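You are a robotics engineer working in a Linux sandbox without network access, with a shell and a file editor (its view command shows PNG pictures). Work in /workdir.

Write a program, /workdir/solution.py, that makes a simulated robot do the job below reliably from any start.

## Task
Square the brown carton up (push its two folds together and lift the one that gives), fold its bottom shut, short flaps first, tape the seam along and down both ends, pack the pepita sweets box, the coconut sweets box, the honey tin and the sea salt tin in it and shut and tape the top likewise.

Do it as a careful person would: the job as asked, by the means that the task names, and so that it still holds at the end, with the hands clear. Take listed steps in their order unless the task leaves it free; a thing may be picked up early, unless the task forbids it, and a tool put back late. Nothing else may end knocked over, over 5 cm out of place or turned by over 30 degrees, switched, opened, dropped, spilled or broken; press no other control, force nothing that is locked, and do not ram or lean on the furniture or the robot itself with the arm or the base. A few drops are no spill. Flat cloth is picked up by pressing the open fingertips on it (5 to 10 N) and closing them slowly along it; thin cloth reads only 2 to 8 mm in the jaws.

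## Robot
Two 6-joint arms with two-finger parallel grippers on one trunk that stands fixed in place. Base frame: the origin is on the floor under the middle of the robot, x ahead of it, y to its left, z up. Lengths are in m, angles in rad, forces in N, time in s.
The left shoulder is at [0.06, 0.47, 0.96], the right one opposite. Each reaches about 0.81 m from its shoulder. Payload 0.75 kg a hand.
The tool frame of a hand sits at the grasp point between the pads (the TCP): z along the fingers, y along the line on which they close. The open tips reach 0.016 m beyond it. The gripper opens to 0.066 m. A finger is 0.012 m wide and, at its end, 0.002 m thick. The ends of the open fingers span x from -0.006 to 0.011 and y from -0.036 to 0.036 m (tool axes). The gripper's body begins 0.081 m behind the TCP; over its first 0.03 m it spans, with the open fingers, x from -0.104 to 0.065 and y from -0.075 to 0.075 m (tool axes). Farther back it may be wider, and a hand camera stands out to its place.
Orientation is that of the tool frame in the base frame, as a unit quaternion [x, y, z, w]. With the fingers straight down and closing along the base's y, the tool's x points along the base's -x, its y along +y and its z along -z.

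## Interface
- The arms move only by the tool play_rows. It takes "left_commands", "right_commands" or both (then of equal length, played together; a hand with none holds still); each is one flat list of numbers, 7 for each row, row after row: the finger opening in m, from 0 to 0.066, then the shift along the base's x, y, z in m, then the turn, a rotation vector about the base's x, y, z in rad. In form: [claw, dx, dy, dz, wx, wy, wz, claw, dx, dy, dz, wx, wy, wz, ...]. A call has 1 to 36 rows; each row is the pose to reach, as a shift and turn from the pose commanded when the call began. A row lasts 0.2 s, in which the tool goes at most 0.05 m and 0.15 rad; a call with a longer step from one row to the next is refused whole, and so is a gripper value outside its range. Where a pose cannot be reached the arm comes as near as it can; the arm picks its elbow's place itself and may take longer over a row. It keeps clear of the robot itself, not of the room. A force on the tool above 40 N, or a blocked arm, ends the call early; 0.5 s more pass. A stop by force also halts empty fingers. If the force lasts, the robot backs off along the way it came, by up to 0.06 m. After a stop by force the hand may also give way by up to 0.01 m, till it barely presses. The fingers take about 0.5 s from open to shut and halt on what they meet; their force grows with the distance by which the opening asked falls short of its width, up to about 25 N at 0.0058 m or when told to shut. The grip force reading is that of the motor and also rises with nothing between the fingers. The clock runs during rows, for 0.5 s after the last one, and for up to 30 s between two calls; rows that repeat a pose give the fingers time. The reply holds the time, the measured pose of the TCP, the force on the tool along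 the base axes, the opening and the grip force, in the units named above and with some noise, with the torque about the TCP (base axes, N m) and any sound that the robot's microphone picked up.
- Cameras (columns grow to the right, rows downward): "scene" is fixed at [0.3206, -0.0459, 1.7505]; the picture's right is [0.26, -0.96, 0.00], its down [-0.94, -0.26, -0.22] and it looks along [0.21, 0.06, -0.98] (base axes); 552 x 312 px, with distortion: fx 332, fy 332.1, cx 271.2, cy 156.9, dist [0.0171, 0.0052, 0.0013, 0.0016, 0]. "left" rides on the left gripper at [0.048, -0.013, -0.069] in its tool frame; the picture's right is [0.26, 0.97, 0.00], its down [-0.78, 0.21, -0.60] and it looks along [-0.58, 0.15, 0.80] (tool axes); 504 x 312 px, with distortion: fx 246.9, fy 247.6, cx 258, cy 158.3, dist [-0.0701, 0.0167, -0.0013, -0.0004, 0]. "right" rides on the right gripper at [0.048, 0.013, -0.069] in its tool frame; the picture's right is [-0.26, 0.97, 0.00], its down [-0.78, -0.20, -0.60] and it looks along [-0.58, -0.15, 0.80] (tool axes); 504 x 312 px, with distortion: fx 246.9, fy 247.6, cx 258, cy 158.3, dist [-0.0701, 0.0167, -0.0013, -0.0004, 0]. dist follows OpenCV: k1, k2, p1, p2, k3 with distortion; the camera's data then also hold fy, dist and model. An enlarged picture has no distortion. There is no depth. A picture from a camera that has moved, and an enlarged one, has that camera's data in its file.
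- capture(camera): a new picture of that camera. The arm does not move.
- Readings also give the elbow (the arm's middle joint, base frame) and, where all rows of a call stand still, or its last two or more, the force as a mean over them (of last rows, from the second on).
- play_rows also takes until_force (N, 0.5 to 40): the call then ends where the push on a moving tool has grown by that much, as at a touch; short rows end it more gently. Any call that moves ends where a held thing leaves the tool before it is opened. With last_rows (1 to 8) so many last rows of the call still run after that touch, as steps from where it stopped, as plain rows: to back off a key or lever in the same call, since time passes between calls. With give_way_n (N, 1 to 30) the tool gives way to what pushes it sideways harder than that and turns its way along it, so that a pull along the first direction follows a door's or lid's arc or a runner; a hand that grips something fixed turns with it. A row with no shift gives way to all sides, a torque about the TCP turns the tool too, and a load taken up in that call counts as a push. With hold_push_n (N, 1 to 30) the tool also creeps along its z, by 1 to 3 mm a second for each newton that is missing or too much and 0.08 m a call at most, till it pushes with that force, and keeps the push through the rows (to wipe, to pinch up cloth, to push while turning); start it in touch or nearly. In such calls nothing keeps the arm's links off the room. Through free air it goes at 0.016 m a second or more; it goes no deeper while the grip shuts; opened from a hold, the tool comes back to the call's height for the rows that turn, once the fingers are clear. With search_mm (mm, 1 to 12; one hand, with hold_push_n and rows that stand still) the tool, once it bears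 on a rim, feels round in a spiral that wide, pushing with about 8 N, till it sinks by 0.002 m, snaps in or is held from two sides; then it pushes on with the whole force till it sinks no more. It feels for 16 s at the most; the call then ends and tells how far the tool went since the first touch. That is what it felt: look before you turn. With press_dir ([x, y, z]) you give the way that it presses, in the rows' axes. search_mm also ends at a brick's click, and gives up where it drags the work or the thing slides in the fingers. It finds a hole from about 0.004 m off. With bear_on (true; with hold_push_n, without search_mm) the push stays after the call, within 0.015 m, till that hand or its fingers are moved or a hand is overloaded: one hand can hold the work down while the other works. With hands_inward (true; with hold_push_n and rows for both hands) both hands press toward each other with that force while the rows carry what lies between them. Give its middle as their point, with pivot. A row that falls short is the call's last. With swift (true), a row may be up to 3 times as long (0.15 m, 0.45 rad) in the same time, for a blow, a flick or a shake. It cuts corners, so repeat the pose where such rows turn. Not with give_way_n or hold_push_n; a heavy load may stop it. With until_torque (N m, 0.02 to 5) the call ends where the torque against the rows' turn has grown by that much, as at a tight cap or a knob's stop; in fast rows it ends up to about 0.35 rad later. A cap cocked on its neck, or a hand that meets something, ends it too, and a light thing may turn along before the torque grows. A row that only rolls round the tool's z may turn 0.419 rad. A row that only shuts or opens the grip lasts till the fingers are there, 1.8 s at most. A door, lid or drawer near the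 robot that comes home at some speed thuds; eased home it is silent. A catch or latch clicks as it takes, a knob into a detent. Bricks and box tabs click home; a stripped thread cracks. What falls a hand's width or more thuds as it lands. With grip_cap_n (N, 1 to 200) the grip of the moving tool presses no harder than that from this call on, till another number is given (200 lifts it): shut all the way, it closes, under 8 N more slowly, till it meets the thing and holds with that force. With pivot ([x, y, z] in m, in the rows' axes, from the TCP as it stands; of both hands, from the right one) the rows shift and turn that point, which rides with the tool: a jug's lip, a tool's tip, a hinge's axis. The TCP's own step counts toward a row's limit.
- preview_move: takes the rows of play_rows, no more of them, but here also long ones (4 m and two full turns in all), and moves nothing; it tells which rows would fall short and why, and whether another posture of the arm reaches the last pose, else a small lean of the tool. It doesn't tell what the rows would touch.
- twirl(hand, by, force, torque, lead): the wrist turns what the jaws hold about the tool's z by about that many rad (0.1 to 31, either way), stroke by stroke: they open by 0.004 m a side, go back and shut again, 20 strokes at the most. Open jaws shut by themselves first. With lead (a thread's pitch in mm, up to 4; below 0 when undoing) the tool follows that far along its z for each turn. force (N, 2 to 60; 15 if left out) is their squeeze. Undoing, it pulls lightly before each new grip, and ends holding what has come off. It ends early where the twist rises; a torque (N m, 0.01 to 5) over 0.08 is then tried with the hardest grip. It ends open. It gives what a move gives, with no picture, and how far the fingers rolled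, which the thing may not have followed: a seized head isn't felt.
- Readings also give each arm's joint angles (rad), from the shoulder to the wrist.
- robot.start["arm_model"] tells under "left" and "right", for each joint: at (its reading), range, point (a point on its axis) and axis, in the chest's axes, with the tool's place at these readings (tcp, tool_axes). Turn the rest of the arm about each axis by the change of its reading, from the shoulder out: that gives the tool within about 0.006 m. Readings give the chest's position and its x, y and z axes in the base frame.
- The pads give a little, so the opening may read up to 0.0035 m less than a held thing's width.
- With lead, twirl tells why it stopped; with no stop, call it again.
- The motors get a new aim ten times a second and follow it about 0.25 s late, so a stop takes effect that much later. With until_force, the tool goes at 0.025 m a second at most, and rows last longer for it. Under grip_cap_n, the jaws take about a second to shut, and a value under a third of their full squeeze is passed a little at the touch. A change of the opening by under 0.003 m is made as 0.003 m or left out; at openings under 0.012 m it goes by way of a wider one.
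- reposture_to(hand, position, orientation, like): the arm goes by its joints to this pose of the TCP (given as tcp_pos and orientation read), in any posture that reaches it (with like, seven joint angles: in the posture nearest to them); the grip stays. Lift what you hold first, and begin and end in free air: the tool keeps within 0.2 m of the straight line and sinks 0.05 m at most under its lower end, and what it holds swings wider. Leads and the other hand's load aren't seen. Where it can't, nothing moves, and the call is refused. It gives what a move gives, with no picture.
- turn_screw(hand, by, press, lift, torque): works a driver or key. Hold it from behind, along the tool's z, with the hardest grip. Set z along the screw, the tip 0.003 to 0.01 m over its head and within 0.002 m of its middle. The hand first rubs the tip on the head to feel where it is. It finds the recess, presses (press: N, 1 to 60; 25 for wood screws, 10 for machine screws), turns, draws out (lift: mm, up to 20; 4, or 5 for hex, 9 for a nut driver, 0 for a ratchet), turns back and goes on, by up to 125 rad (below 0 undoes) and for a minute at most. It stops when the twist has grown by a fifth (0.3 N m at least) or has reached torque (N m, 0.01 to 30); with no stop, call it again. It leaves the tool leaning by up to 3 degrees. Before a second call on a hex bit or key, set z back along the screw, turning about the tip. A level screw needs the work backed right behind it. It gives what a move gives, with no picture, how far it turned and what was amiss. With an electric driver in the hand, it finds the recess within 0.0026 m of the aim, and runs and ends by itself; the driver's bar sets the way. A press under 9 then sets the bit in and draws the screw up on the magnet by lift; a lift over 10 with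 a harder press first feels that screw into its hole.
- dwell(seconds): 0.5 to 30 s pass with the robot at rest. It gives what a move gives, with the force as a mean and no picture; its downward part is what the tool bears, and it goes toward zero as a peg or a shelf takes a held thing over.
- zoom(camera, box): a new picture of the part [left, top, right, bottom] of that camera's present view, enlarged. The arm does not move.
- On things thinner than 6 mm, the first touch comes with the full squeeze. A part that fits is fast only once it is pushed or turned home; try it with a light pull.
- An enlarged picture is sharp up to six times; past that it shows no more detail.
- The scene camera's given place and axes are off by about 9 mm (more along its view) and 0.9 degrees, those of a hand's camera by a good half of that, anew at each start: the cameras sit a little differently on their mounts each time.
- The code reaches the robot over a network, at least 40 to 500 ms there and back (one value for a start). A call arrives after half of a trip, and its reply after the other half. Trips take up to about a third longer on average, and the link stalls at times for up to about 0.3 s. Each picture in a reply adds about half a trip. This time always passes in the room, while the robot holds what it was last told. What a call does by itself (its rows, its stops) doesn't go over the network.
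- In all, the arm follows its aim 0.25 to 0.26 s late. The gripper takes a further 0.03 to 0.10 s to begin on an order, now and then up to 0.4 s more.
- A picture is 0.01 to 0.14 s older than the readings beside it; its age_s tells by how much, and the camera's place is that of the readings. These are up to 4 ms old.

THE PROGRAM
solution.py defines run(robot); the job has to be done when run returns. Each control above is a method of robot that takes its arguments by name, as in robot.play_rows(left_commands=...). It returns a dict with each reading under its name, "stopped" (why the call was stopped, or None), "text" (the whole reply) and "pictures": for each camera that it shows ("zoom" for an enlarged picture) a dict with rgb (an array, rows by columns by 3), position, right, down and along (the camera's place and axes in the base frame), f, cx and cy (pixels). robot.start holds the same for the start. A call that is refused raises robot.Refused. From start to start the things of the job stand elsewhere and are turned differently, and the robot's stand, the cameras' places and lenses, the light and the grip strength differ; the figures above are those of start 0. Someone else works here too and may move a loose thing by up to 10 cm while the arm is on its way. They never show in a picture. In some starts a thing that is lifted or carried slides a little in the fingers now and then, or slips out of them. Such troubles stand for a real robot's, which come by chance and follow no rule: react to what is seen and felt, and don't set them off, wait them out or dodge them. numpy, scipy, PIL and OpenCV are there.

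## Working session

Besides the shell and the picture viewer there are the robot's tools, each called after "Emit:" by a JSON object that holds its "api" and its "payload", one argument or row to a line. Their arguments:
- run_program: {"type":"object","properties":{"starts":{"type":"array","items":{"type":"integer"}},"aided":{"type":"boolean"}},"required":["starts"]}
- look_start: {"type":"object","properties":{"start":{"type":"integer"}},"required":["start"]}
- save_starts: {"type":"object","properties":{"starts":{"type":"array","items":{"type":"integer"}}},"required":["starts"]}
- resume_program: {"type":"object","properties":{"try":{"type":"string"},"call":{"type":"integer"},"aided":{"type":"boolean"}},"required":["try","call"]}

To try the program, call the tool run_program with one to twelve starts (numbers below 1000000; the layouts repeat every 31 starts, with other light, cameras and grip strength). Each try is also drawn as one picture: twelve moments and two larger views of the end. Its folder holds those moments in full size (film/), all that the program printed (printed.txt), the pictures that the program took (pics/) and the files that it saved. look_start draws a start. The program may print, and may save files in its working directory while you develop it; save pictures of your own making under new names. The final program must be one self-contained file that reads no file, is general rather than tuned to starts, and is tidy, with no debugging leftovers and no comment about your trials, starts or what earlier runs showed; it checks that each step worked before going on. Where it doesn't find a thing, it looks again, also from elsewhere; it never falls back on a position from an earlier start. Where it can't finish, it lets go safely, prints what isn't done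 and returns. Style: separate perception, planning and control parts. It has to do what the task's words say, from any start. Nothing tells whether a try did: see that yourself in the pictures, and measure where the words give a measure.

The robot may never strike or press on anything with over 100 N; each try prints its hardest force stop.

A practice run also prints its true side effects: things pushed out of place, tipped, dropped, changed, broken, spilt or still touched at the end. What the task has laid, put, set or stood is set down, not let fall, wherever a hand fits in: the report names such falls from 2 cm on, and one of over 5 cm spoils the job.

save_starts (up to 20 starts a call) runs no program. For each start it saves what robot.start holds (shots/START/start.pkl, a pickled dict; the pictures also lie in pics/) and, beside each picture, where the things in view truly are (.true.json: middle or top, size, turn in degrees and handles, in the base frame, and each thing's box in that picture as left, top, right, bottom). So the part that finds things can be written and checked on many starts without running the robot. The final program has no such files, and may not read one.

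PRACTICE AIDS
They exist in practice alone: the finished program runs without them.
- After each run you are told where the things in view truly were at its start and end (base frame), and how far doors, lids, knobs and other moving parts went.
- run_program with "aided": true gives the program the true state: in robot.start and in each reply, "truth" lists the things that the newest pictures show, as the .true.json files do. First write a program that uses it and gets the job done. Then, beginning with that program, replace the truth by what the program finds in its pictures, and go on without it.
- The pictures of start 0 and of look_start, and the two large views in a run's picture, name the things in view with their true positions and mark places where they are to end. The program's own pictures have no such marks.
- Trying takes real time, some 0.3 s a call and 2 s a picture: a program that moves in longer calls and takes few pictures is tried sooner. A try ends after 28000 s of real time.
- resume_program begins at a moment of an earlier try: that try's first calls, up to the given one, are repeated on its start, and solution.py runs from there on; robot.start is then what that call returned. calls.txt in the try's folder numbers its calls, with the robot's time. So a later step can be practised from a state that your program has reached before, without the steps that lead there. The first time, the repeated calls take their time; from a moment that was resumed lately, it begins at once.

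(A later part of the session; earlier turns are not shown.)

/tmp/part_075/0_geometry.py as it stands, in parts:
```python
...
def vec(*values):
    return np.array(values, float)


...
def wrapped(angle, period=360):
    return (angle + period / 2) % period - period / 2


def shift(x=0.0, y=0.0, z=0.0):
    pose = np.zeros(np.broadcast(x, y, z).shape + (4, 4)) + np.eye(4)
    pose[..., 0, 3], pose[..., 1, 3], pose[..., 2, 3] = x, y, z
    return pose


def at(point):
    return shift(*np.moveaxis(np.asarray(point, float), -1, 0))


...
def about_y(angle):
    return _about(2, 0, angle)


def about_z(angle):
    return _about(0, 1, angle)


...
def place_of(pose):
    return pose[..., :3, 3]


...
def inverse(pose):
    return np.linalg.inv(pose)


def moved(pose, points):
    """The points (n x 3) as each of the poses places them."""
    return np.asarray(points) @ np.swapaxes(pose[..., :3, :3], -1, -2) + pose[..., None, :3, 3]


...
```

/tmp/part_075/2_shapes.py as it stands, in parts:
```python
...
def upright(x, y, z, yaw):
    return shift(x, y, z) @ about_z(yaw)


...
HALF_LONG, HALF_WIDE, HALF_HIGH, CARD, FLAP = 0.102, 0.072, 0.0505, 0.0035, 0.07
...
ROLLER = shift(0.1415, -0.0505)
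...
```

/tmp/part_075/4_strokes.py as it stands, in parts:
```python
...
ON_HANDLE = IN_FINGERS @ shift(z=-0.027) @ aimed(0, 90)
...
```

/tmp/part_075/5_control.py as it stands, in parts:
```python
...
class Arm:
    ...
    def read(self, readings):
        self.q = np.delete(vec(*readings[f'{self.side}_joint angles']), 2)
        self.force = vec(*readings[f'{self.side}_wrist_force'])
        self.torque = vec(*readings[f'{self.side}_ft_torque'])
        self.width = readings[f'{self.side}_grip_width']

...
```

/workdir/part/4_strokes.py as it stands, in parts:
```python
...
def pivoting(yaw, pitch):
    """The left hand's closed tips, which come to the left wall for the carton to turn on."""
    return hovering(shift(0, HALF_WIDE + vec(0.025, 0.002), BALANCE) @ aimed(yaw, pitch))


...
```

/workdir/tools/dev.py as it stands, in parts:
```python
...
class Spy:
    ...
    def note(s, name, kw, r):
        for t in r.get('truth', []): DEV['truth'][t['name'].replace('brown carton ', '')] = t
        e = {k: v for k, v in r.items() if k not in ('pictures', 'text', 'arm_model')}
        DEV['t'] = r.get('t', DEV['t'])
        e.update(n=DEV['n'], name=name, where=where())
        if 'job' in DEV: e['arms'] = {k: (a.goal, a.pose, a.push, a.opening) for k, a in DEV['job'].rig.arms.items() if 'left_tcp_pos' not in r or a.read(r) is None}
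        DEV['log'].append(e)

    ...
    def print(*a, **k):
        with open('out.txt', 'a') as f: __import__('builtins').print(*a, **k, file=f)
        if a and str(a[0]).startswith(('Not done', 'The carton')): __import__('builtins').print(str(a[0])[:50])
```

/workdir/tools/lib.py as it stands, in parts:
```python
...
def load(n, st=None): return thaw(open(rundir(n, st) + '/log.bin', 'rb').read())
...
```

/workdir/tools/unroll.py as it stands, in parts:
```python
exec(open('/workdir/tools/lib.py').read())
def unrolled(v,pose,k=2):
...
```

```bash
cd /workdir; ls runs/075_start7 runs/075_start7/film runs/075_start3; cat runs/075_start7/out.txt | cut -c1-220 | head -80
```

```text
runs/075_start3:
calls.txt
film
film.png
log.bin
out.txt
pics
printed.txt
solution.py

runs/075_start7:
calls.txt
film
film.png
log.bin
out.txt
pics
printed.txt
solution.py

runs/075_start7/film:
00_0s.png
01_40s.png
02_93s.png
03_148s.png
04_216s.png
05_342s.png
06_477s.png
07_733s.png
08_859s.png
09_1003s.png
10_1237s.png
11_1448s.png
83 t132 find the thi car [ 5 -1 -1] tap [-1 -2 -1] pep [ 6  0 -1] coc [ 7 -2 -1] hon [ 6 -1  0] sea [ 8 -1  0] table 0.728 0.225
97 t162 make room car [ 5 -1 -1] tap [ -5 -11  -2] pep [ 6  0 -1] coc [ 7 -2 -1] hon [ 6 -1  0] sea [ 8 -1  0] table 0.728 0.225
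seat [0.9, 0.2] seat [-0.1, -0.1] 122 30 0.3420 0.0117 LW=31 [ 1  5 -2] [-2 -1  1] [ 1 -7  0] [ 0 -2  1]
140 t229 square the c carton [ 0.422 -0.185  0.801] yaw 90.3 sk -0 fl [ 2 -2 -1  2] | true [ 0.418 -0.184  0.732] -89.0 STA=77 TTA=117
152 up LW=86 [1 0 0] [-2  2  3] [1 1 1] [0 1 3]
161 t270 stand it up carton [ 0.44  -0.093  0.848] yaw -1.6 sk 4 fl [-3  0 -1  0] | true [ 0.442 -0.02   0.851] 179.0 LW=85 STA=77 TTA=117
184 t300 creased carton [ 0.43  -0.096  0.848] yaw -1.4 sk 2 fl [46 -1  0  0] | true [ 0.429 -0.023  0.851] 179.0 LBF=46 LW=88 STA=77 TTA=117
207 t328 creased carton [ 0.428 -0.093  0.848] yaw -1.4 sk 3 fl [46  0 46 -1] | true [ 0.429 -0.02   0.851] 179.0 LBF=46 LW=87 RBF=44 STA=77 TTA=117
217 SETBACK a flap has jammed attempt:1842>seal:2187>fold_short_flaps:2044>nip_near_flap:2024>bear_down:1997
Setback: a flap has jammed
240 SETBACK stopped in row 3 (right hand): the held thing left the tool; the commanded pose is now the measured one attempt:1842>seal:2187>fold_short_flaps:2044>nip_near_flap:2027>grip
242 nipped 0.0170 LBF=46 LW=88 RBF=154 [-1  1  0] [ 0 -2 -4] [ 0  0 -1] [3 0 4]
252 t395 nipped carton [ 0.423 -0.087  0.848] yaw 0.9 sk 3 fl [46  0 91  0] | true [ 0.419 -0.014  0.851] -178.0 LBF=46 LW=88 RBF=93 STA=77 TTA=117
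289 locked LBF=99 LW=87 RBF=93 [0 2 6] [1 2 1] [1 0 2] [-6  2 -4]
307 held LW=87 RBF=93 [ 0  0 12] [-2  1  1] [ 0  0 -2] [-1  1 -2]
sw-1 felt 1.3 sw-1 5.6/1 5.1/1r 5.6/1r | sw-1 9.6/2r 8.6/3r 9.3/4r | 9.3/4 8.3/4r 8.3/4r 8.2/4r | sw-2 7.4/-5r 5.9/-6r | 5.6/-6r 5.4/-7S off 
bare 0 405 t630 shut and tap carton [ 0.423 -0.087  0.848] yaw 0.8 sk 2 fl [89 80 91 77] | true [ 0.421 -0.014  0.851] -179.0 LW=87 RBF=93 STA=77 TTA=117
418 squeezed LW=87 RBF=93 [-1  9  0] [ 1  3 -3] [ 0 -9  0] [-1 -2 -2]
420 turned LW=87 [1 8 1] [2 2 1] [ 1 -7 -1] [ 1 -1 -1]
434 t678 turn it over carton [ 0.4   -0.086  0.782] yaw 1.3 sk -3 fl [0 1 0 0] | true [ 0.39  -0.013  0.782] 2.0 LW=87 STA=77 TTA=117
452 t703 moved carton [ 0.461 -0.298  0.782] yaw 14.3 sk -3 fl [0 2 0 0] | true [ 0.437 -0.229  0.782] 15.0 LW=87 STA=77 TTA=117
452 t703 move it to b carton [ 0.461 -0.298  0.782] yaw 14.3 sk -3 fl [0 2 0 0] | true [ 0.437 -0.229  0.782] 15.0 LW=87 STA=77 TTA=117
502 low 0.0530 LW=87 [ 0 -1  0] [ 0 -1  2] [-1  1  0] [-1 -1 -1]
502 hone [ 58 -37  44] -13 seen [  3 283   0]
packed 0.75 512 hone [ 66 -38  28] -20 seen [ 63 -36   8]
512 t783 pack the hon carton [ 0.459 -0.298  0.782] yaw 13.9 sk -3 fl [1 0 0 1] | true [ 0.435 -0.227  0.782] 15.0 LW=87 STA=77 TTA=117
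560 low 0.0530 LW=87 [1 0 0] [-4  2  3] [-1  0 -1] [0 2 0]
560 sea  [58 33 42] -52 seen [ -2 285   0]
packed 0.71 570 sea  [65 33 28] -44 seen [62 34  9]
570 t858 pack the sea carton [ 0.459 -0.297  0.782] yaw 13.8 sk -3 fl [ 0 -1  0  0] | true [ 0.435 -0.227  0.782] 15.0 LW=87 STA=77 TTA=117
620 low 0.0493 LW=87 [0 0 0] [-2  1  2] [-3 -2  2] [0 1 1]
620 coco [18 24 39] -90 seen [ -6 287   0]
packed 0.63 630 coco [13 25 26] -88 seen [ 9 26  9]
630 t939 pack the coc carton [ 0.46  -0.296  0.782] yaw 13.3 sk -3 fl [0 0 0 0] | true [ 0.438 -0.226  0.782] 14.0 LW=87 STA=77 TTA=117
679 low 0.0473 LW=87 [ 0 -1  0] [-5  2  3] [-3 -1 10] [0 3 3]
679 pepi [-40  23  42] -89 seen [ -4 285   0]
packed 0.68 689 pepi [-45  26  22] -87 seen [-49  25   9]
689 t1019 pack the pep carton [ 0.463 -0.295  0.782] yaw 12.6 sk -3 fl [ 0  0  0 -1] | true [ 0.442 -0.225  0.782] 13.0 LW=87 STA=77 TTA=117
714 t1051 moved carton [ 0.483 -0.097  0.782] yaw -6.7 sk -3 fl [ 1  0 -1 -1] | true [ 0.482 -0.024  0.782] -6.0 LW=87 STA=77 TTA=117
738 t1082 creased carton [ 0.481 -0.097  0.782] yaw -7.0 sk -3 fl [45  0  1 -1] | true [ 0.482 -0.024  0.782] -6.0 LW=87 RTF=44 STA=77 TTA=117
761 t1109 creased carton [ 0.481 -0.097  0.782] yaw -6.9 sk -3 fl [45 -1 43 -1] | true [ 0.482 -0.024  0.782] -6.0 LTF=42 LW=87 RTF=44 STA=77 TTA=117
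772 nipped 0.0180 LTF=150 LW=87 RTF=44 [0 0 0] [ 0 -1  1] [ 0 -1  0] [-8  1 -1]
781 t1139 nipped carton [ 0.476 -0.097  0.782] yaw -8.0 sk -3 fl [45  0 91 -1] | true [ 0.478 -0.024  0.782] -7.0 LW=87 RTF=44 STA=77 TTA=117
820 locked FTF=89 LW=87 RTF=94 [-2  2  5] [0 1 1] [1 0 1] [-4  2 -1]
840 held FTF=89 LW=87 [ 1 -4 11] [-3  0 -1] [ 1  1 -1] [-3  3 -3]
sw-0 felt -1.0 sw-2 5.7/2rSr 5.3/2r 5.7/2r | sw1 9.6/2r 8.5/5rr 8.4/5r | 10.6/6 9.5/6r 8.5/6r 8.8/6r | sw-1 5.5/-2r 5.6/-3 sw-8 5.8/-2 7.1/-4r | 5.4/-5r 5.8/-6S off 
bare 0 954 t1409 shut and tap carton [ 0.475 -0.096  0.782] yaw -7.9 sk -3 fl [90 81 90 80] | true [ 0.477 -0.023  0.782] -7.0 LW=87 STA=77 TTA=117
975 t1439 put the tape carton [ 0.475 -0.096  0.782] yaw -7.9 sk -3 fl [90 81 90 80] | true [ 0.477 -0.023  0.782] -7.0 LW=87 STA=77 TTA=117
The carton is packed and taped shut.
calls 979 t 1447.4
```

```bash
cd /workdir; cat part/2_shapes.py
```

```text
# ======================================================================================================
# Perception: the things' shapes, and finding them in pictures
# ======================================================================================================

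class Solid:
    """A convex prism of one colour. A shape is a list of solids, each with its pose."""

    def __init__(self, outline, low, high, colour=None):
        self.colour = colour
        ring = np.c_[outline, np.zeros(len(outline))]
        ahead = np.roll(ring, -1, 0)
        sides = unit(np.cross(ahead - ring, Z))
        self.normals = np.vstack([sides, Z, -Z])
        self.reaches = np.r_[(sides * ring).sum(1), high, -low]
        self.corners = np.vstack([ring + low * Z, ring + high * Z])
        edges = [(a + z * Z, b + z * Z, side, cap) for z, cap in ((low, -Z), (high, Z))
                 for a, b, side in zip(ring, ahead, sides)]
        edges += zip(ring + low * Z, ring + high * Z, sides, np.roll(sides, 1, 0))
        spacing = length(np.ptp(self.corners, axis=0)) / 50 + 0.004
        self.edges = np.array([(a + (b - a) * part, unit(b - a), one, other) for a, b, one, other in edges
                               for part in np.linspace(0, 1, int(length(b - a) / spacing) + 3)[1:-1]])
        middle = ring.mean(0)
        rim = np.vstack([ring, (ring + ahead) / 2])[::max(1, len(ring) // 4)] - middle
        self.top = np.vstack([middle + rim * part + high * Z for part in (0.45, 0.85)])

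    def entry(self, pose, eye, points):
        """At what part of its length each ray from the eye to a point enters the solid; infinite if never."""
        start, rays = moved(inverse(pose), [eye])[0], (points - eye) @ inverse(pose)[:3, :3].T
        rates = rays @ self.normals.T + 1e-12
        parts = (self.reaches - self.normals @ start) / rates
        enter, leave = np.where(rates < 0, parts, 0).max(1), np.where(rates > 0, parts, np.inf).min(1)
        return np.where(enter < leave, enter, np.inf)


def block(half_x, half_y, low, high, colour=None):
    return Solid([(half_x, half_y), (-half_x, half_y), (-half_x, -half_y), (half_x, -half_y)], low, high, colour)


def cylinder(radius, low, high, colour):
    angles = np.radians(np.arange(0, 360, 15))
    return Solid(1.004 * radius * np.c_[np.cos(angles), np.sin(angles)], low, high, colour)


def placed(shape, pose):
    return [(solid, pose @ own) for solid, own in shape]


def upright(x, y, z, yaw):
    return shift(x, y, z) @ about_z(yaw)


def spotted(shape, poses, views):
    """For each of many poses, how well the tops of the shape's solids have their colours there."""
    votes, counts = np.zeros(len(poses)), np.zeros(len(poses))
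    for solid, own in shape:
        cells, cell = np.unique(np.round(moved(poses @ own, solid.top) / 0.004).astype(int) @ [1, 1024, 1024 ** 2],
                                return_inverse=True)
        points = (((cells[:, None] + 512 * 1025) // [1, 1024, 1024 ** 2]) % 1024 - [512, 512, 0]) * 0.004
        seen = np.array([view.sees(points) for view in views])
        pixels = [np.clip(np.round(view.pixels(points)), 0, view.size - 1).astype(int).T for view in views]
        match = np.array([view.colour(solid.colour)[v, u] for view, (u, v) in zip(views, pixels)])
        votes += (seen * match).sum(0)[cell].reshape(len(poses), -1).mean(1)
        counts += seen.sum(0)[cell].reshape(len(poses), -1).mean(1)
    return votes / (counts + 0.25 * len(shape))


STEPS = np.linspace(-1, 1, 61)


def edge_evidence(shape, view, reach):
    """Look across each visible edge of the shape, as far as `reach`, for a step in the picture.

    Gives the edge points' numbers, the directions looked along and how edge-like the picture is at STEPS.
    """
    owner = np.concatenate([[i] * len(solid.edges) for i, (solid, _) in enumerate(shape)])
    points = np.vstack([moved(pose, solid.edges[:, 0]) for solid, pose in shape])
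    tangent, one, other = np.vstack([solid.edges[:, 1:] @ pose[:3, :3].T for solid, pose in shape]).swapaxes(0, 1)
    rays = unit(points - view.eye)
    fronts = ((one * rays).sum(1) < 0).astype(int) + ((other * rays).sum(1) < 0)
    across = unit(np.cross(tangent, rays))
    across *= np.sign((across * (one + other)).sum(1))[:, None]
    entries = np.array([solid.entry(pose, view.eye, points + 0.0008 * across) for solid, pose in shape])
    entries[owner, np.arange(len(owner))] = np.inf
    used = np.flatnonzero(((fronts == 1) | (fronts == 2) & ((one * other).sum(1) < 0.5)) & (entries.min(0) > 0.997)
                          & view.sees(points) & (np.abs((tangent * rays).sum(1)) < 0.95))
    if not len(used):
        return used, np.zeros((0, 3)), np.zeros((0, len(STEPS)))
    colours = np.array([solid.colour for solid, _ in shape])
    backed = (np.isfinite(entries) & (colours[:, None] == colours[owner])).any(0) | (fronts == 2)
    line = points[used, None] + across[used, None] * reach * STEPS[:, None]
    pixels = view.pixels(line)
    out = unit(pixels[:, -1:] - pixels[:, :1])
    rises = sum(sampled(view.smooth, pixels + out + k * out[..., ::-1] * [1, -1]) ** 0.5
                - sampled(view.smooth, pixels - out + k * out[..., ::-1] * [1, -1]) ** 0.5 for k in (-2, 0, 2))
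    contrast = (length(rises) / 3) ** 2
    inside, outside = np.zeros((2,) + contrast.shape)
    for colour in set(colours[owner[used]]):
        rows = colours[owner[used]] == colour
        inside[rows], outside[rows] = (sampled(view.colour(colour), (pixels + k * out)[rows]) for k in (-2.5, 2.5))
    likely = np.where(backed[used, None], 0.5 * np.maximum(inside, outside), (0.05 + inside) * (1 - 0.8 * outside))
    likely *= view.sees(line[:, ::10].reshape(-1, 3)).reshape(len(used), -1)[:, (np.arange(len(STEPS)) + 5) // 10]
    peak = cv2.dilate(contrast, np.ones((1, 1 + 2 * round(0.045 / reach))))
    return used, across[used], likely * contrast / (peak + 0.035 ** 2)


def fitted(model, guess, spread, views, reaches=(0.024, 0.012, 0.006)):
    """Adjust the numbers of model(numbers), a shape, till its edges lie on those in the pictures.

    Gives the numbers, their doubts, and for each solid the sum of its edges' evidence and their count.
    """
    def edge_points(values):
        return np.vstack([moved(pose, solid.edges[:, 0]) for solid, pose in model(values)])

    guess, spread = vec(*guess), vec(*spread)
    scaled = np.zeros(len(guess))
    for reach in reaches:
        numbers = guess + scaled * spread
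        shape, points = model(numbers), edge_points(numbers)
        rates = np.stack([edge_points(numbers + step) - points for step in np.diag(spread) * 1e-3], -1) * 1e3
        used, across, evidence = map(np.concatenate, zip(*(edge_evidence(shape, view, reach) for view in views)))
        rates = np.einsum('ni,nik->nk', across, rates[used]) / reach
        change = np.zeros(len(guess))
        for width in np.geomspace(0.45, 0.17, 10):
            now = rates @ change
            near = evidence * np.exp(-0.5 * ((STEPS - now[:, None]) / width) ** 2)
            mass = near.sum(1)
            weights = mass / (mass + 0.02 / reach) / (4 * width) ** 2
            firmness = (rates.T * weights) @ rates + np.eye(len(guess))
            change = np.linalg.solve(firmness, rates.T @ (weights * (near @ STEPS) / (mass + 1e-9)) - scaled)
        scaled = scaled + change
    owner = np.concatenate([[i] * len(solid.edges) for i, (solid, _) in enumerate(shape)])[used]
    support = np.c_[np.bincount(owner, near.max(1, initial=0), len(shape)), np.bincount(owner, None, len(shape))]
    return guess + scaled * spread, spread * np.sqrt(np.diag(np.linalg.inv(firmness))), support


def located(shape, views, around, radius, yaws, step=0.01, height_doubt=1e-4):
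    """Search for an upright thing near a point. Gives its pose and how well it matches, from 0 to 1."""
    offsets = np.arange(-round(radius / step), round(radius / step) + 1) * step
    tries = np.array(list(itertools.product(offsets, offsets, [0], yaws))) + np.r_[around, 0]
    votes = spotted(shape, upright(*tries.T), views)
    found, enough = [], 0.75 * votes.max()
    while not found or len(found) < 4 and votes.max() > enough:
        start = tries[votes.argmax()]
        votes[length((tries - start) / [0.03, 0.03, 1, 35]) < 1] = 0
        numbers, _, support = fitted(lambda values: placed(shape, upright(*values)), start,
                                     (0.015, 0.015, height_doubt, 12 if len(yaws) > 1 else 0.01), views)
        edges = support[:, 0].sum() / (support[:, 1].sum() + 10)
        found.append((upright(*numbers), math.sqrt(edges * spotted(shape, upright(*numbers)[None], views)[0])))
    return max(found, key=lambda pose_and_match: pose_and_match[1])


# The carton's frame lies at its middle: x along the seam, y across it, z toward the end that is worked on.
HALF_LONG, HALF_WIDE, HALF_HIGH, CARD, FLAP = 0.102, 0.072, 0.0505, 0.0035, 0.07
FAR, LEFT, NEAR, RIGHT = range(4)
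HINGES = [about_z(90 * i) @ (shift(HALF_WIDE, 0, HALF_HIGH) if i % 2 else shift(HALF_LONG, 0, HALF_HIGH - CARD))
          for i in range(4)]
WALLS = [block(CARD / 2, HALF_WIDE - 0.001, 2 * (CARD - HALF_HIGH), 0, 'card'),
         block(CARD / 2, HALF_LONG - 0.001, -2 * HALF_HIGH, 0, 'card')]
FLAPS = [block(CARD / 2, half - 0.0045, 0, FLAP, 'card') for half in (HALF_WIDE, HALF_LONG)]


class Carton(NamedTuple):
    """The opened carton: its pose, how far the flaps of its two ends are folded in, and how far it is off square."""

    pose: np.ndarray
    upper: tuple = (0, 0, 0, 0)
    lower: tuple = (0, 0, 0, 0)
    skew: float = 0.0

    @property
    def shear(self):
        shear = np.eye(4)
        shear[:2, 1] = math.sin(math.radians(self.skew)), math.cos(math.radians(self.skew))
        return shear

    @property
    def shape(self):
        ends = (np.eye(4), self.upper), (about_x(180), self.lower)
        flaps = [(FLAPS[i % 2], end @ HINGES[i] @ about_y(-angles[i])) for end, angles in ends for i in range(4)]
        return placed(flaps + [(WALLS[i % 2], HINGES[i]) for i in range(4)], self.shear)


def spun(pose, dx, dy, yaw):
    """The pose shifted level and turned about the upright through its own origin."""
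    return at(place_of(pose)) @ upright(dx, dy, 0, yaw) @ at(-place_of(pose)) @ pose


def measured_carton(expected, views, radius, table_front):
    """Fit the carton's place, turn, skew and upper flaps. Gives it and how well it matches, from 0 to 1."""
    def carton(values):
        return Carton(spun(expected.pose, *values[:3]), tuple(values[4:]), expected.lower, values[3])

    def model(values):
        return placed(carton(values).shape, carton(values).pose)

    offsets = np.linspace(-radius, radius, 17)
    tries = np.array(list(itertools.product(offsets, offsets, np.linspace(-400, 400, 9) * radius)))
    tries = tries[expected.pose[0, 3] + tries[:, 0] > table_front]
    votes = spotted(expected.shape, spun(expected.pose, *tries.T), views)
    found = []
    for start in (np.zeros(3), tries[votes.argmax()]):
        values = np.r_[start, expected.skew, expected.upper]
        for reaches in ((0.035, 0.024), (0.024, 0.012, 0.006)):
            values, _, support = fitted(model, np.r_[values[:4], expected.upper], (0.02, 0.02, 10, 3) + (8,) * 4,
                                        views, reaches)
        found.append((carton(values), support[:, 0].sum() / (support[:, 1].sum() + 20)))
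    return max(found, key=lambda carton_and_match: carton_and_match[1])


def bare_spots(carton, views):
    """At how many of the spots along the upper seam and down its ends the card is seen to bear no tape."""
    spots = [(vec(x, 0, HALF_HIGH + 0.002), Z) for x in np.linspace(-0.088, 0.088, 17)]
    spots += [(vec(end * (HALF_LONG + 0.002), 0, HALF_HIGH - down), end * X) for end in (1, -1) for down in (0.02, 0.03)]
    bare = 0
    for spot, outward in spots:
        points = moved(carton.pose @ carton.shear, spot + np.outer((-0.04, -0.011, 0.011, 0.04), Y))
        contrasts = []
        for view in views:
            if view.sees(points).all() and unit(view.eye - points[1]) @ carton.pose[:3, :3] @ outward > 0.25:
                red, _, blue = np.log(sampled(view.smooth, view.pixels(points[None]))[0] + 0.02).T
                contrasts.append(np.abs((red - blue)[1:3] - (red - blue)[::3]).min())
        bare += bool(contrasts) and max(contrasts) < 0.15
    return bare


# The flat carton's frame lies on the table under its left fold, with x along the fold.
FLAT_WIDTH = 0.34
FLAT_CARTON = [(block(HALF_HIGH + FLAP, FLAT_WIDTH / 2, 0, 0.0075, 'card'),
                about_x(-0.9) @ shift(y=-FLAT_WIDTH / 2))]

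# The tape gun's frame lies in its middle plane, with x along the handle and z along the roller.
GUN_HALF_THICK, ROLLER_RADIUS = 0.029, 0.012
ROLLER = shift(0.1415, -0.0505)
TAPE_GUN = [(cylinder(0.036, 0.02, 0.026, 'red'), shift(0.038, 0.0095)),
            (block(0.0645, 0.0115, -0.0115, 0.0115, 'red'), shift(-0.0875, -0.018)),
            (cylinder(ROLLER_RADIUS, -0.026, 0.026, 'black'), ROLLER),
            (cylinder(0.053, -0.024, 0.024, 'tape'), shift(0.038, 0.0095))]

BOARD_HEIGHT = 0.008
BOARD = [(block(0.105, 0.1, 0, BOARD_HEIGHT, 'card'), np.eye(4))]
GOODS = {'pepita sweets box': block(0.0425, 0.024, 0, 0.03, 'lime'),
         'coconut sweets box': block(0.0375, 0.025, 0, 0.04, 'pink'),
         'honey tin': cylinder(0.027, 0, 0.042, 'yellow'),
         'sea salt tin': cylinder(0.027, 0, 0.042, 'blue')}


def yaws_of(name):
    return [0] if name.endswith('tin') else range(0, 180, 15)


NOMINAL_TABLE_Z = 0.73
PLATFORM = block(0.29, 0.7, 0.81, 0.833), shift(-0.11)


def table_extent(views, height):
    """The x of the table's front edge and the y of its right and left edges."""
    xs, ys = np.arange(0.15, 0.9, 0.005), np.arange(-1.05, 0.75, 0.01)
    points = np.stack(np.broadcast_arrays(xs[:, None], ys, height), -1)
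    seen = [view.sees(points.reshape(-1, 3)).reshape(len(xs), -1)
            & (sampled(view.smooth, view.pixels(points)).min(2) < 0.9) for view in views]
    votes = sum(mask * sampled(view.colour('table'), view.pixels(points)) for view, mask in zip(views, seen))
    top = cv2.morphologyEx((votes > 0.5 * sum(seen)).astype(np.uint8), cv2.MORPH_OPEN, np.ones((5, 3)))
    _, labels, stats, _ = cv2.connectedComponentsWithStats(top)
    if len(stats) < 2:
        raise Setback('the table is not to be seen')
    top = labels == 1 + stats[1:, cv2.CC_STAT_AREA].argmax()
    across = ys[top.sum(0) > 0.25 * top.sum(0).max()]
    return xs[top.sum(1) > 0.25 * top.sum(1).max()][0], across[0], across[-1]


def leaflet_extent(marks, table_point):
    """A box round the leaflet that leans back behind the work: its corners and its pose."""
    offsets = marks - table_point
    marks = marks[(offsets > (0.1, -0.45, 0.06)).all(1) & (offsets < (0.5, 0.45, 0.35)).all(1)]
    if len(marks) < 20:
        return [(0.17, -0.3, 0), (0.5, 0.3, 0.3)], at(table_point)
    terms, weights = np.c_[np.ones(len(marks)), marks[:, 2] - table_point[2]], np.ones(len(marks))
    for _ in range(6):
        foot, lean = np.linalg.lstsq(terms * weights[:, None], marks[:, 0] * weights, rcond=None)[0]
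        weights = 1 / (1 + ((terms @ (foot, lean) - marks[:, 0]) / 0.015) ** 2)
    right, left = np.percentile(marks[weights > 0.3, 1], (2, 98))
    pose = shift(foot, 0, table_point[2]) @ about_y(math.degrees(math.atan(lean)))
    return [(-0.005, right - 0.04, 0), (0.2, left + 0.04, 0.33)], pose
```

View /workdir/runs/075_start7/film.png

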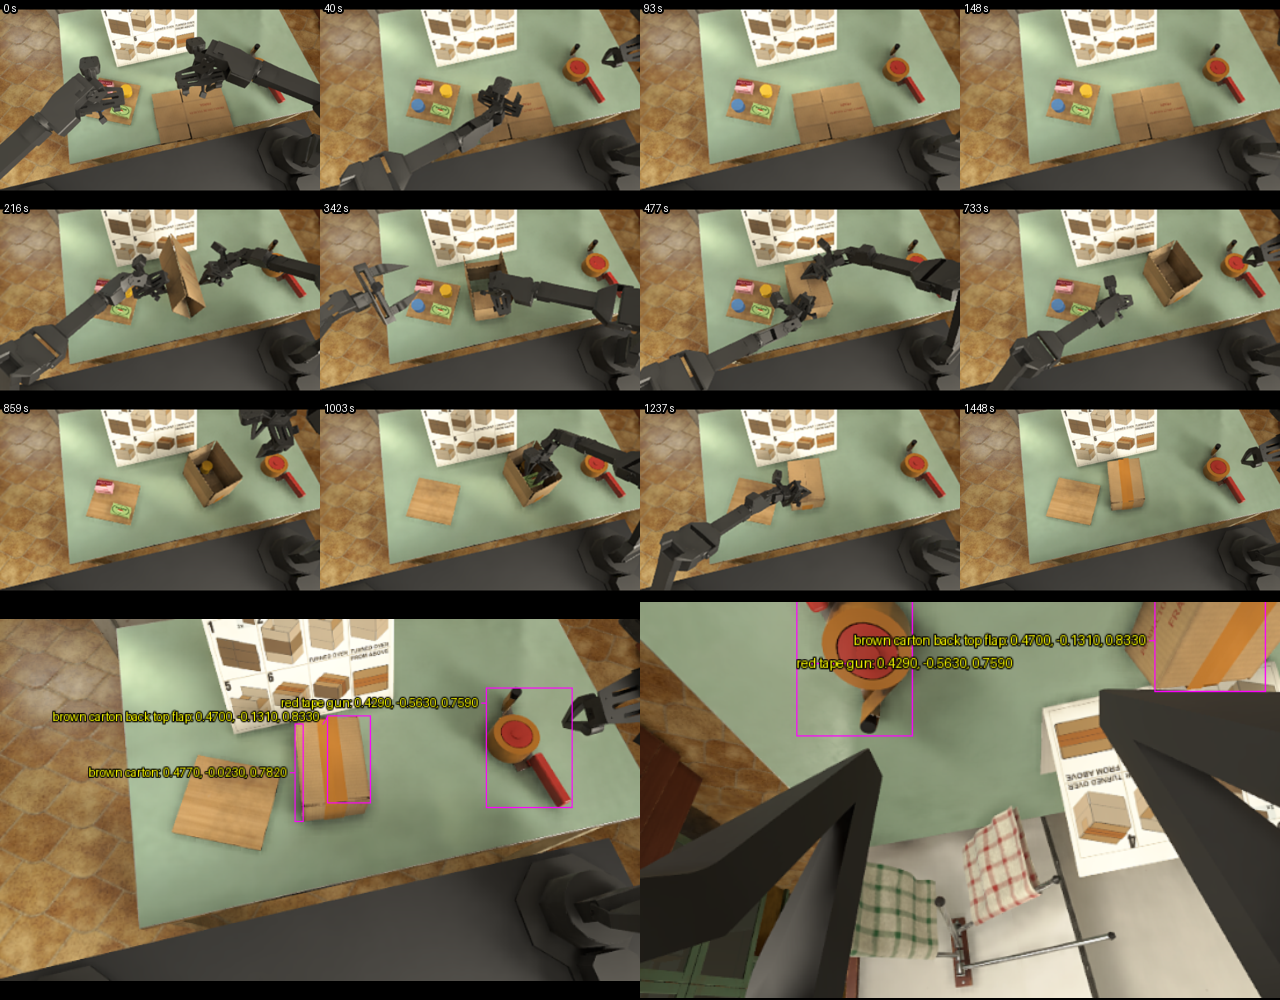

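```bash
cd /workdir; python3 - <<'E'
exec(open('tools/lib.py').read())
log,marks=load(75,3)
for e in log:
    if 'tags' in e: print(e['n'],e['tags'])
for e in log:
    if 'Taper' in e['where'] or 'lay_tape' in e['where']:
        T={t['name']:t for t in e.get('truth',[])}
        print(e['n'],T.get('red tape gun')); 
        print([ (k,v) for k,v in T.items() if 'tape' in k.lower()])
        break
E
```

```text
83 ['find the things']
100 ['make room']
110 ['folds']
142 ['square the carton up']
161 ['stand it up']
185 ['creased']
209 ['creased']
235 ['nipped']
295 ['shut']
313 ['hoisted']
601 ['end']
314 {'name': 'red tape gun', 'centre': [0.495, -0.137, 1.079], 'size': [0.307, 0.125, 0.058], 'yaw': 5.0, 'tilt': 92, 'foot_top_z': [0.915, 1.243], 'handles': [[0.459, -0.137, 1.167]]}
[('red tape gun', {'name': 'red tape gun', 'centre': [0.495, -0.137, 1.079], 'size': [0.307, 0.125, 0.058], 'yaw': 5.0, 'tilt': 92, 'foot_top_z': [0.915, 1.243], 'handles': [[0.459, -0.137, 1.167]]})]
```

```bash
cd /workdir; cat > tools/guntrace.py <<'E'
#!/usr/bin/env python3
"""guntrace RUN/START LO HI: true roller place in the true carton frame"""
exec(open('/workdir/tools/lib.py').read())
from scipy.optimize import least_squares
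log = load(*map(int, sys.argv[1].split('/')))[0]; lo, hi = map(int, sys.argv[2:4]); T = {}; C0=None; last=None
for e in log:
    now = {t['name'].replace('brown carton ', ''): t for t in e.get('truth', [])}; T.update(now)
    if not lo <= e['n'] <= hi or 'view' in e or 'red tape gun' not in now: continue
    c, g = T['brown carton'], T['red tape gun']
    lw = T['left wall']['now']
    C = upright(*c['centre'], c['yaw']); C = upright(*place_of(C @ shift(y=.072 if abs(c['yaw'])>90 else -.072)), wrapped(c['yaw'], 180))
    C0 = C if C0 is None else C0
    goal, hand, push, o = e['arms']['right']
    G0 = hand @ inverse(ON_HANDLE)
    def G(v): return at(vec(*g['centre']) - place_of(G0)) @ G0 @ about_y(v[0]) @ about_z(v[1])
    v = least_squares(lambda v: moved(G(v), [(-.0935, -.018, 0)])[0] - g['handles'][0], [0, 0]).x
    r = place_of(inverse(C) @ G(v) @ ROLLER) - HALF_HIGH * Z
    m = place_of(inverse(C) @ G0 @ ROLLER) - HALF_HIGH * Z
    ax = (inverse(C) @ G(v))[:3, 0]
    w = e['where'].split('>'); w = [x.split(':')[0] for x in w]
    row = '%d %-8s roller %s pitch %.0f sw %.0f tl %.0f cart %s %d f%s %s %s' % (e['n'], w[-2][:8], (r * 1e3).round().astype(int), np.degrees(np.arctan2(-ax[2], ax[0])), *v, (place_of(C - C0) * 1e3).round().astype(int), c.get('tilt', 0), np.round(e['right_wrist_force']).astype(int), ' '.join(''.join(w[0] for w in n.replace('back', 'K').split()).upper()[:2] + '%d' % round(t['now']) for n, t in sorted(now.items()) if 'now' in t and abs(t['now']) > 2.5 and abs(t['now']-90) > 1.5 and ('flap' in n)), e.get('heard', ''))
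    print(' '.join(row.replace('[ ', '[').split()))
E
chmod +x tools/guntrace.py; tools/guntrace.py 75/3 314 400
```

```text
314 fly roller [32 -38 29] pitch 79 sw 2 tl -0 cart [0 0 0] 90 f[-2 -1 -3] RB92
316 fly roller [35 -42 26] pitch 79 sw 2 tl -0 cart [0 0 0] 90 f[0 -1 -6] RB92
317 feel_top roller [32 -42 15] pitch 79 sw 2 tl -0 cart [0 0 0] 90 f[0 0 -1] RB92
318 fly roller [33 -42 28] pitch 79 sw 2 tl -0 cart [0 0 0] 90 f[0 0 -6] RB92
319 fly roller [121 3 33] pitch 57 sw 2 tl -1 cart [0 0 0] 90 f[-3 -1 -4] RB92
320 fly roller [125 4 -16] pitch 68 sw 2 tl -0 cart [0 0 0] 90 f[-3 0 -4] RB92
321 fly roller [119 3 -49] pitch 81 sw 2 tl -1 cart [0 0 0] 90 f[-3 -1 -4] RB92
322 fly roller [115 4 -55] pitch 81 sw 2 tl -1 cart [0 0 0] 90 f[4 1 -5] RB92
324 fly roller [115 4 -56] pitch 81 sw 2 tl -1 cart [0 0 0] 90 f[3 1 -6] RB92
325 press roller [113 4 -53] pitch 80 sw 2 tl 1 cart [0 0 0] 90 f[8 0 -6] RB92
326 press roller [112 4 -53] pitch 80 sw 2 tl 2 cart [0 0 0] 90 f[6 -1 -5] RB92
327 press roller [113 4 -52] pitch 80 sw 2 tl 3 cart [0 0 0] 90 f[8 0 -6] RB92
328 press roller [112 6 -32] pitch 75 sw 3 tl 2 cart [0 0 0] 90 f[8 0 -5] RB92 rip
329 press roller [112 6 -32] pitch 75 sw 2 tl 3 cart [0 0 0] 90 f[9 1 -6] RB92
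330 press roller [112 4 -13] pitch 68 sw 3 tl 3 cart [0 0 0] 90 f[8 1 -4] RB92 rip
331 press roller [112 5 -12] pitch 68 sw 3 tl 4 cart [0 0 0] 90 f[7 0 -6] RB92
332 fly roller [118 10 -5] pitch 66 sw 3 tl 0 cart [0 0 0] 90 f[-3 0 -4] RB92
333 fly roller [118 9 23] pitch 50 sw 4 tl 0 cart [0 0 0] 90 f[4 2 -4] RB92
334 fly roller [75 9 28] pitch 45 sw 4 tl -0 cart [0 0 0] 90 f[2 1 -5] RB92
335 fly roller [75 9 24] pitch 44 sw 4 tl -0 cart [0 0 0] 90 f[0 0 -3] RB92
337 fly roller [73 22 20] pitch 44 sw 4 tl 0 cart [0 0 0] 90 f[-3 -1 -4] RB92
338 press roller [78 22 15] pitch 44 sw 4 tl 0 cart [0 0 0] 90 f[-1 0 2] RB92
339 press roller [78 22 15] pitch 44 sw 4 tl 1 cart [0 0 0] 90 f[-1 0 3] RB92
340 press roller [47 19 14] pitch 44 sw 4 tl 1 cart [0 0 0] 90 f[2 0 1] RB92
341 press roller [46 17 15] pitch 44 sw 4 tl 1 cart [0 0 0] 90 f[1 1 2] RB92
342 fly roller [42 22 18] pitch 44 sw 4 tl -0 cart [0 0 0] 90 f[1 0 -6] RB92
343 fly roller [72 22 23] pitch 44 sw 4 tl -0 cart [0 0 0] 90 f[-1 -1 -4] RB92
345 fly roller [75 28 24] pitch 44 sw 4 tl 1 cart [0 0 0] 90 f[-2 0 -4] RB92
346 press roller [78 27 14] pitch 43 sw 4 tl 0 cart [0 0 0] 90 f[-1 1 4] RB92
347 press roller [78 27 15] pitch 43 sw 4 tl 1 cart [0 0 0] 90 f[1 0 5] RB92
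348 press roller [52 23 16] pitch 42 sw 4 tl 2 cart [0 0 0] 90 f[2 0 1] RB92
349 press roller [47 25 14] pitch 43 sw 4 tl 2 cart [0 0 0] 90 f[3 0 1] RB92
350 press roller [45 23 14] pitch 44 sw 4 tl 2 cart [0 0 0] 90 f[3 0 2] RB92
351 press roller [23 21 14] pitch 44 sw 5 tl 2 cart [0 0 0] 90 f[6 2 2] RB92
352 fly roller [19 20 20] pitch 44 sw 5 tl 0 cart [0 0 1] 90 f[4 -2 -5] RB92
353 fly roller [30 16 22] pitch 44 sw -0 tl -0 cart [1 0 0] 90 f[-2 -1 -4] RB92
355 fly roller [37 10 21] pitch 45 sw -0 tl -0 cart [1 0 0] 90 f[-2 0 -5] RB92
356 press roller [42 11 14] pitch 43 sw -0 tl -0 cart [1 0 0] 90 f[-1 1 4] RB92 snap, rip
357 press roller [42 11 14] pitch 43 sw 0 tl 1 cart [1 0 0] 90 f[-1 0 5] RB92
358 press roller [42 9 13] pitch 44 sw -0 tl 1 cart [1 0 0] 90 f[-1 1 5] RB92
359 press roller [19 5 14] pitch 43 sw 0 tl 2 cart [1 0 0] 90 f[3 2 3] RB92 rip
360 press roller [13 3 14] pitch 44 sw -1 tl 2 cart [1 0 0] 90 f[3 2 3] RB92 rip
361 press roller [9 2 13] pitch 45 sw -1 tl 2 cart [1 0 0] 90 f[3 0 3] RB92
362 press roller [8 2 14] pitch 45 sw -1 tl 2 cart [1 0 0] 90 f[3 -1 3] RB92
363 lay_tape roller [11 -6 14] pitch 45 sw -2 tl 2 cart [-4 7 2] 90 f[2 -3 5] RB92
364 go roller [-3 -40 14] pitch 43 sw 1 tl 7 cart [33 45 8] 90 f[2 0 2] RB92
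365 begin roller [-4 -40 14] pitch 43 sw 1 tl 6 cart [34 44 8] 90 f[1 -1 3] RB92
366 begin roller [-7 -41 13] pitch 43 sw 0 tl 6 cart [36 43 9] 90 f[2 0 4] RB92
367 begin roller [-6 -40 13] pitch 42 sw 0 tl 7 cart [37 43 10] 90 f[1 1 4] RB92
368 lay_tape roller [-13 -41 14] pitch 43 sw 0 tl 7 cart [42 40 6] 90 f[1 0 0] RB92
369 press roller [-20 -45 14] pitch 43 sw -0 tl 5 cart [44 40 0] 90 f[1 0 -1] RB92
370 press roller [-22 -42 14] pitch 44 sw -1 tl 6 cart [44 40 0] 90 f[-1 -2 3] RB92
371 press roller [-50 -54 14] pitch 44 sw -1 tl 5 cart [44 40 0] 90 f[2 0 2] RB92
372 fly roller [-54 -56 15] pitch 45 sw -1 tl -0 cart [44 40 0] 90 f[0 0 -6] RB92
373 fly roller [-20 -44 22] pitch 44 sw -0 tl 0 cart [44 40 0] 90 f[-2 -1 -4] RB92
375 fly roller [-19 -43 20] pitch 44 sw -0 tl 0 cart [44 40 0] 90 f[-2 -2 -4] RB92
376 press roller [-16 -45 14] pitch 43 sw -1 tl 0 cart [44 40 0] 90 f[0 0 3] RB92
377 press roller [-18 -45 13] pitch 44 sw -1 tl 0 cart [44 40 0] 90 f[0 1 6] RB92
378 press roller [-18 -46 13] pitch 44 sw -1 tl 1 cart [44 40 0] 90 f[-1 1 5] RB92
379 press roller [-42 -56 14] pitch 43 sw -1 tl 2 cart [44 40 0] 90 f[2 1 2] RB92
380 press roller [-46 -57 14] pitch 43 sw -1 tl 2 cart [44 40 0] 90 f[3 1 2] RB92
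381 press roller [-51 -59 13] pitch 44 sw -1 tl 2 cart [44 40 0] 90 f[2 0 3] RB92
382 press roller [-85 -67 14] pitch 44 sw -1 tl 2 cart [44 40 0] 90 f[3 1 4] RB92 snap
383 fly roller [-88 -68 16] pitch 44 sw -1 tl -0 cart [44 40 0] 90 f[0 0 -5] RB92
384 fly roller [-50 -57 22] pitch 44 sw -1 tl 0 cart [44 40 0] 90 f[-1 -1 -3] RB92
386 fly roller [-49 -57 22] pitch 44 sw -1 tl -0 cart [44 40 0] 90 f[0 -1 -3] RB92
387 press roller [-48 -58 13] pitch 43 sw -1 tl 0 cart [44 40 0] 90 f[0 0 4] RB92
388 press roller [-49 -55 13] pitch 43 sw -1 tl 1 cart [44 40 0] 90 f[0 0 5] RB92
389 press roller [-79 -65 13] pitch 43 sw -1 tl 2 cart [44 40 0] 90 f[2 1 2] RB92
390 press roller [-81 -65 14] pitch 43 sw -1 tl 2 cart [44 40 0] 90 f[2 1 3] RB92
391 press roller [-83 -68 14] pitch 43 sw -2 tl 2 cart [44 40 0] 90 f[2 0 2] RB92
392 press roller [-123 -86 -7] pitch 48 sw -1 tl 0 cart [44 40 0] 90 f[1 0 -5] RB92
393 press roller [-135 -90 -14] pitch 52 sw -1 tl -0 cart [44 40 0] 90 f[0 0 -4] RB92
394 press roller [-148 -92 -20] pitch 56 sw -1 tl -0 cart [44 40 0] 90 f[0 0 -3] RB92
395 press roller [-157 -97 -25] pitch 59 sw -2 tl 0 cart [44 40 0] 90 f[0 0 -3] RB92
396 press roller [-158 -98 -25] pitch 59 sw -2 tl 0 cart [44 40 0] 90 f[0 0 -4] RB92
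397 press roller [-159 -98 -27] pitch 60 sw -2 tl -0 cart [44 40 0] 90 f[0 -1 -3] RB92
398 fly roller [-117 -76 17] pitch 44 sw -1 tl -0 cart [44 40 0] 90 f[0 0 -6] RB92
399 fly roller [-85 -69 22] pitch 44 sw -1 tl -0 cart [44 40 0] 90 f[-2 -1 -4] RB92
```

```bash
cd /workdir
python3 - <<'E'
exec(open('tools/lib.py').read())
for s in (18,7,12):
    log,marks=load(75,s)
    print(s,[(e['n'],e['tags'][0][:7]) for e in log if 'tags' in e and e['tags'][0] in('shut','hoisted')])
E
tools/guntrace.py 75/18 300 372 | cut -c1-90 | awk 'NR>8'
```

```text
18 [(284, 'shut'), (301, 'hoisted'), (503, 'shut'), (520, 'hoisted'), (1098, 'shut'), (1112, 'hoisted'), (1349, 'shut')]
7 [(311, 'shut'), (330, 'hoisted'), (844, 'shut'), (864, 'hoisted')]
12 [(300, 'shut'), (319, 'hoisted'), (851, 'shut'), (870, 'hoisted')]
309 fly roller [115 41 -48] pitch 83 sw 15 tl -3 cart [0 0 0] 90 f[-3 0 -4]
310 fly roller [116 43 -52] pitch 82 sw 15 tl -2 cart [0 0 0] 90 f[5 0 -5]
312 fly roller [115 41 -51] pitch 82 sw 15 tl -2 cart [0 0 0] 90 f[5 1 -6]
313 press roller [114 37 -51] pitch 79 sw 11 tl 2 cart [0 -1 0] 90 f[9 1 -6]
314 press roller [115 35 -47] pitch 79 sw 11 tl 2 cart [0 -1 0] 90 f[1 -1 -5]
315 press roller [114 30 -47] pitch 80 sw 11 tl 3 cart [0 -1 0] 90 f[4 0 -4]
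316 press roller [114 32 -37] pitch 76 sw 11 tl 3 cart [0 -1 0] 90 f[7 0 -6]
317 press roller [113 32 -31] pitch 76 sw 11 tl 3 cart [0 -1 0] 90 f[5 -1 -6]
318 press roller [113 32 -30] pitch 76 sw 11 tl 4 cart [0 -1 0] 90 f[6 0 -6]
319 press roller [115 31 -31] pitch 76 sw 11 tl 6 cart [0 -1 0] 90 f[6 0 -6]
320 fly roller [119 31 -28] pitch 77 sw 10 tl -1 cart [0 -1 0] 90 f[-4 0 -4]
321 fly roller [118 27 -52] pitch 82 sw 10 tl -1 cart [0 -1 0] 90 f[-2 0 -4]
323 fly roller [118 4 -61] pitch 83 sw 10 tl -1 cart [0 -1 0] 90 f[0 0 -6]
324 press roller [111 10 -56] pitch 81 sw 10 tl 0 cart [0 -1 0] 90 f[7 0 -5]
325 press roller [113 10 -56] pitch 80 sw 11 tl 3 cart [0 -1 0] 90 f[4 0 -6]
326 press roller [111 10 -56] pitch 81 sw 11 tl 4 cart [0 -1 0] 90 f[5 0 -6]
327 press roller [113 7 -55] pitch 80 sw 11 tl 7 cart [0 -1 0] 90 f[7 0 -5]
328 press roller [112 7 -55] pitch 81 sw 11 tl 9 cart [0 -1 0] 90 f[6 -1 -5]
329 press roller [112 7 -55] pitch 81 sw 11 tl 10 cart [0 -1 0] 90 f[4 -2 -3]
330 press roller [111 9 -38] pitch 77 sw 11 tl 9 cart [0 -1 0] 90 f[8 0 -4] rip
331 press roller [111 10 -38] pitch 77 sw 12 tl 10 cart [0 -1 0] 90 f[7 -1 -6]
332 press roller [112 11 -37] pitch 77 sw 12 tl 11 cart [0 -1 0] 90 f[5 -2 -7] rip
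333 press roller [112 13 -16] pitch 69 sw 12 tl 11 cart [0 -1 0] 90 f[10 0 -5] rip
334 press roller [112 10 -16] pitch 69 sw 12 tl 12 cart [0 -1 0] 90 f[9 0 -6]
335 fly roller [118 18 -16] pitch 68 sw 14 tl -2 cart [0 -1 0] 90 f[-3 -1 -4]
336 fly roller [121 18 20] pitch 52 sw 13 tl -2 cart [0 -1 0] 90 f[3 0 -4]
337 fly roller [79 16 20] pitch 46 sw 13 tl -1 cart [0 -1 0] 90 f[2 1 -5]
338 fly roller [78 16 15] pitch 46 sw 13 tl -2 cart [0 -1 0] 90 f[0 0 -2]
340 fly roller [78 41 17] pitch 45 sw 13 tl -1 cart [0 -1 0] 90 f[-2 -1 -3]
341 press roller [85 43 17] pitch 43 sw 14 tl 0 cart [0 -1 0] 90 f[-1 0 5]
342 press roller [84 44 16] pitch 43 sw 13 tl 1 cart [0 -1 0] 90 f[-1 -1 5]
343 press roller [55 43 17] pitch 42 sw 14 tl 2 cart [0 -1 0] 90 f[3 0 1]
344 press roller [53 43 16] pitch 43 sw 14 tl 1 cart [0 -1 0] 90 f[2 0 2]
345 fly roller [45 45 17] pitch 45 sw 14 tl -1 cart [0 -1 0] 90 f[1 0 -5]
346 fly roller [75 43 17] pitch 46 sw 14 tl -2 cart [0 -1 0] 90 f[-2 -1 -3]
348 fly roller [76 43 17] pitch 46 sw 14 tl -2 cart [0 -1 0] 90 f[-2 -1 -2]
349 press roller [86 48 17] pitch 43 sw 15 tl 0 cart [0 -1 0] 90 f[-2 0 6]
350 press roller [86 47 17] pitch 43 sw 15 tl 1 cart [0 0 0] 90 f[0 1 5]
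351 press roller [54 47 16] pitch 43 sw 15 tl 1 cart [0 0 0] 90 f[2 1 1]
352 press roller [53 47 17] pitch 43 sw 15 tl 1 cart [0 0 0] 90 f[3 0 2]
353 press roller [27 43 17] pitch 43 sw 15 tl 1 cart [0 -1 0] 90 f[6 2 2]
354 press roller [27 45 18] pitch 42 sw 16 tl 2 cart [0 -1 0] 90 f[7 0 2]
355 fly roller [22 39 19] pitch 44 sw 14 tl -0 cart [0 0 1] 90 f[5 -3 -5]
356 fly roller [36 44 16] pitch 46 sw 13 tl -1 cart [0 0 0] 90 f[-3 -1 -4]
358 fly roller [42 41 16] pitch 46 sw 14 tl -1 cart [0 0 0] 90 f[-3 -2 -3]
359 press roller [49 45 17] pitch 43 sw 13 tl 0 cart [0 0 0] 90 f[0 0 6]
360 press roller [52 46 17] pitch 42 sw 13 tl 2 cart [0 0 0] 90 f[-2 0 6]
361 press roller [31 40 18] pitch 42 sw 14 tl 2 cart [0 0 0] 90 f[3 0 2]
362 press roller [28 40 17] pitch 42 sw 15 tl 2 cart [0 0 0] 90 f[5 0 2]
363 lay_tape roller [28 36 17] pitch 43 sw 14 tl 2 cart [0 0 0] 90 f[4 -3 4]
364 go roller [24 46 17] pitch 42 sw 17 tl 3 cart [0 0 0] 90 f[2 0 0]
365 begin roller [24 44 17] pitch 42 sw 16 tl 3 cart [0 0 0] 90 f[2 -2 3]
366 begin roller [24 45 17] pitch 42 sw 16 tl 3 cart [0 0 0] 90 f[1 0 2]
367 begin roller [23 45 17] pitch 42 sw 15 tl 3 cart [0 0 0] 90 f[2 0 3]
368 lay_tape roller [21 45 17] pitch 42 sw 15 tl 3 cart [0 0 0] 90 f[1 -1 2]
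369 press roller [19 47 16] pitch 40 sw 15 tl 3 cart [0 0 0] 90 f[4 0 2]
370 press roller [18 45 15] pitch 40 sw 15 tl 3 cart [0 0 0] 90 f[2 0 1]
371 press roller [19 46 16] pitch 40 sw 15 tl 4 cart [0 0 0] 90 f[-1 -1 3]
372 press roller [-2 28 15] pitch 39 sw 12 tl 5 cart [0 1 0] 90 f[6 1 1] snap
```

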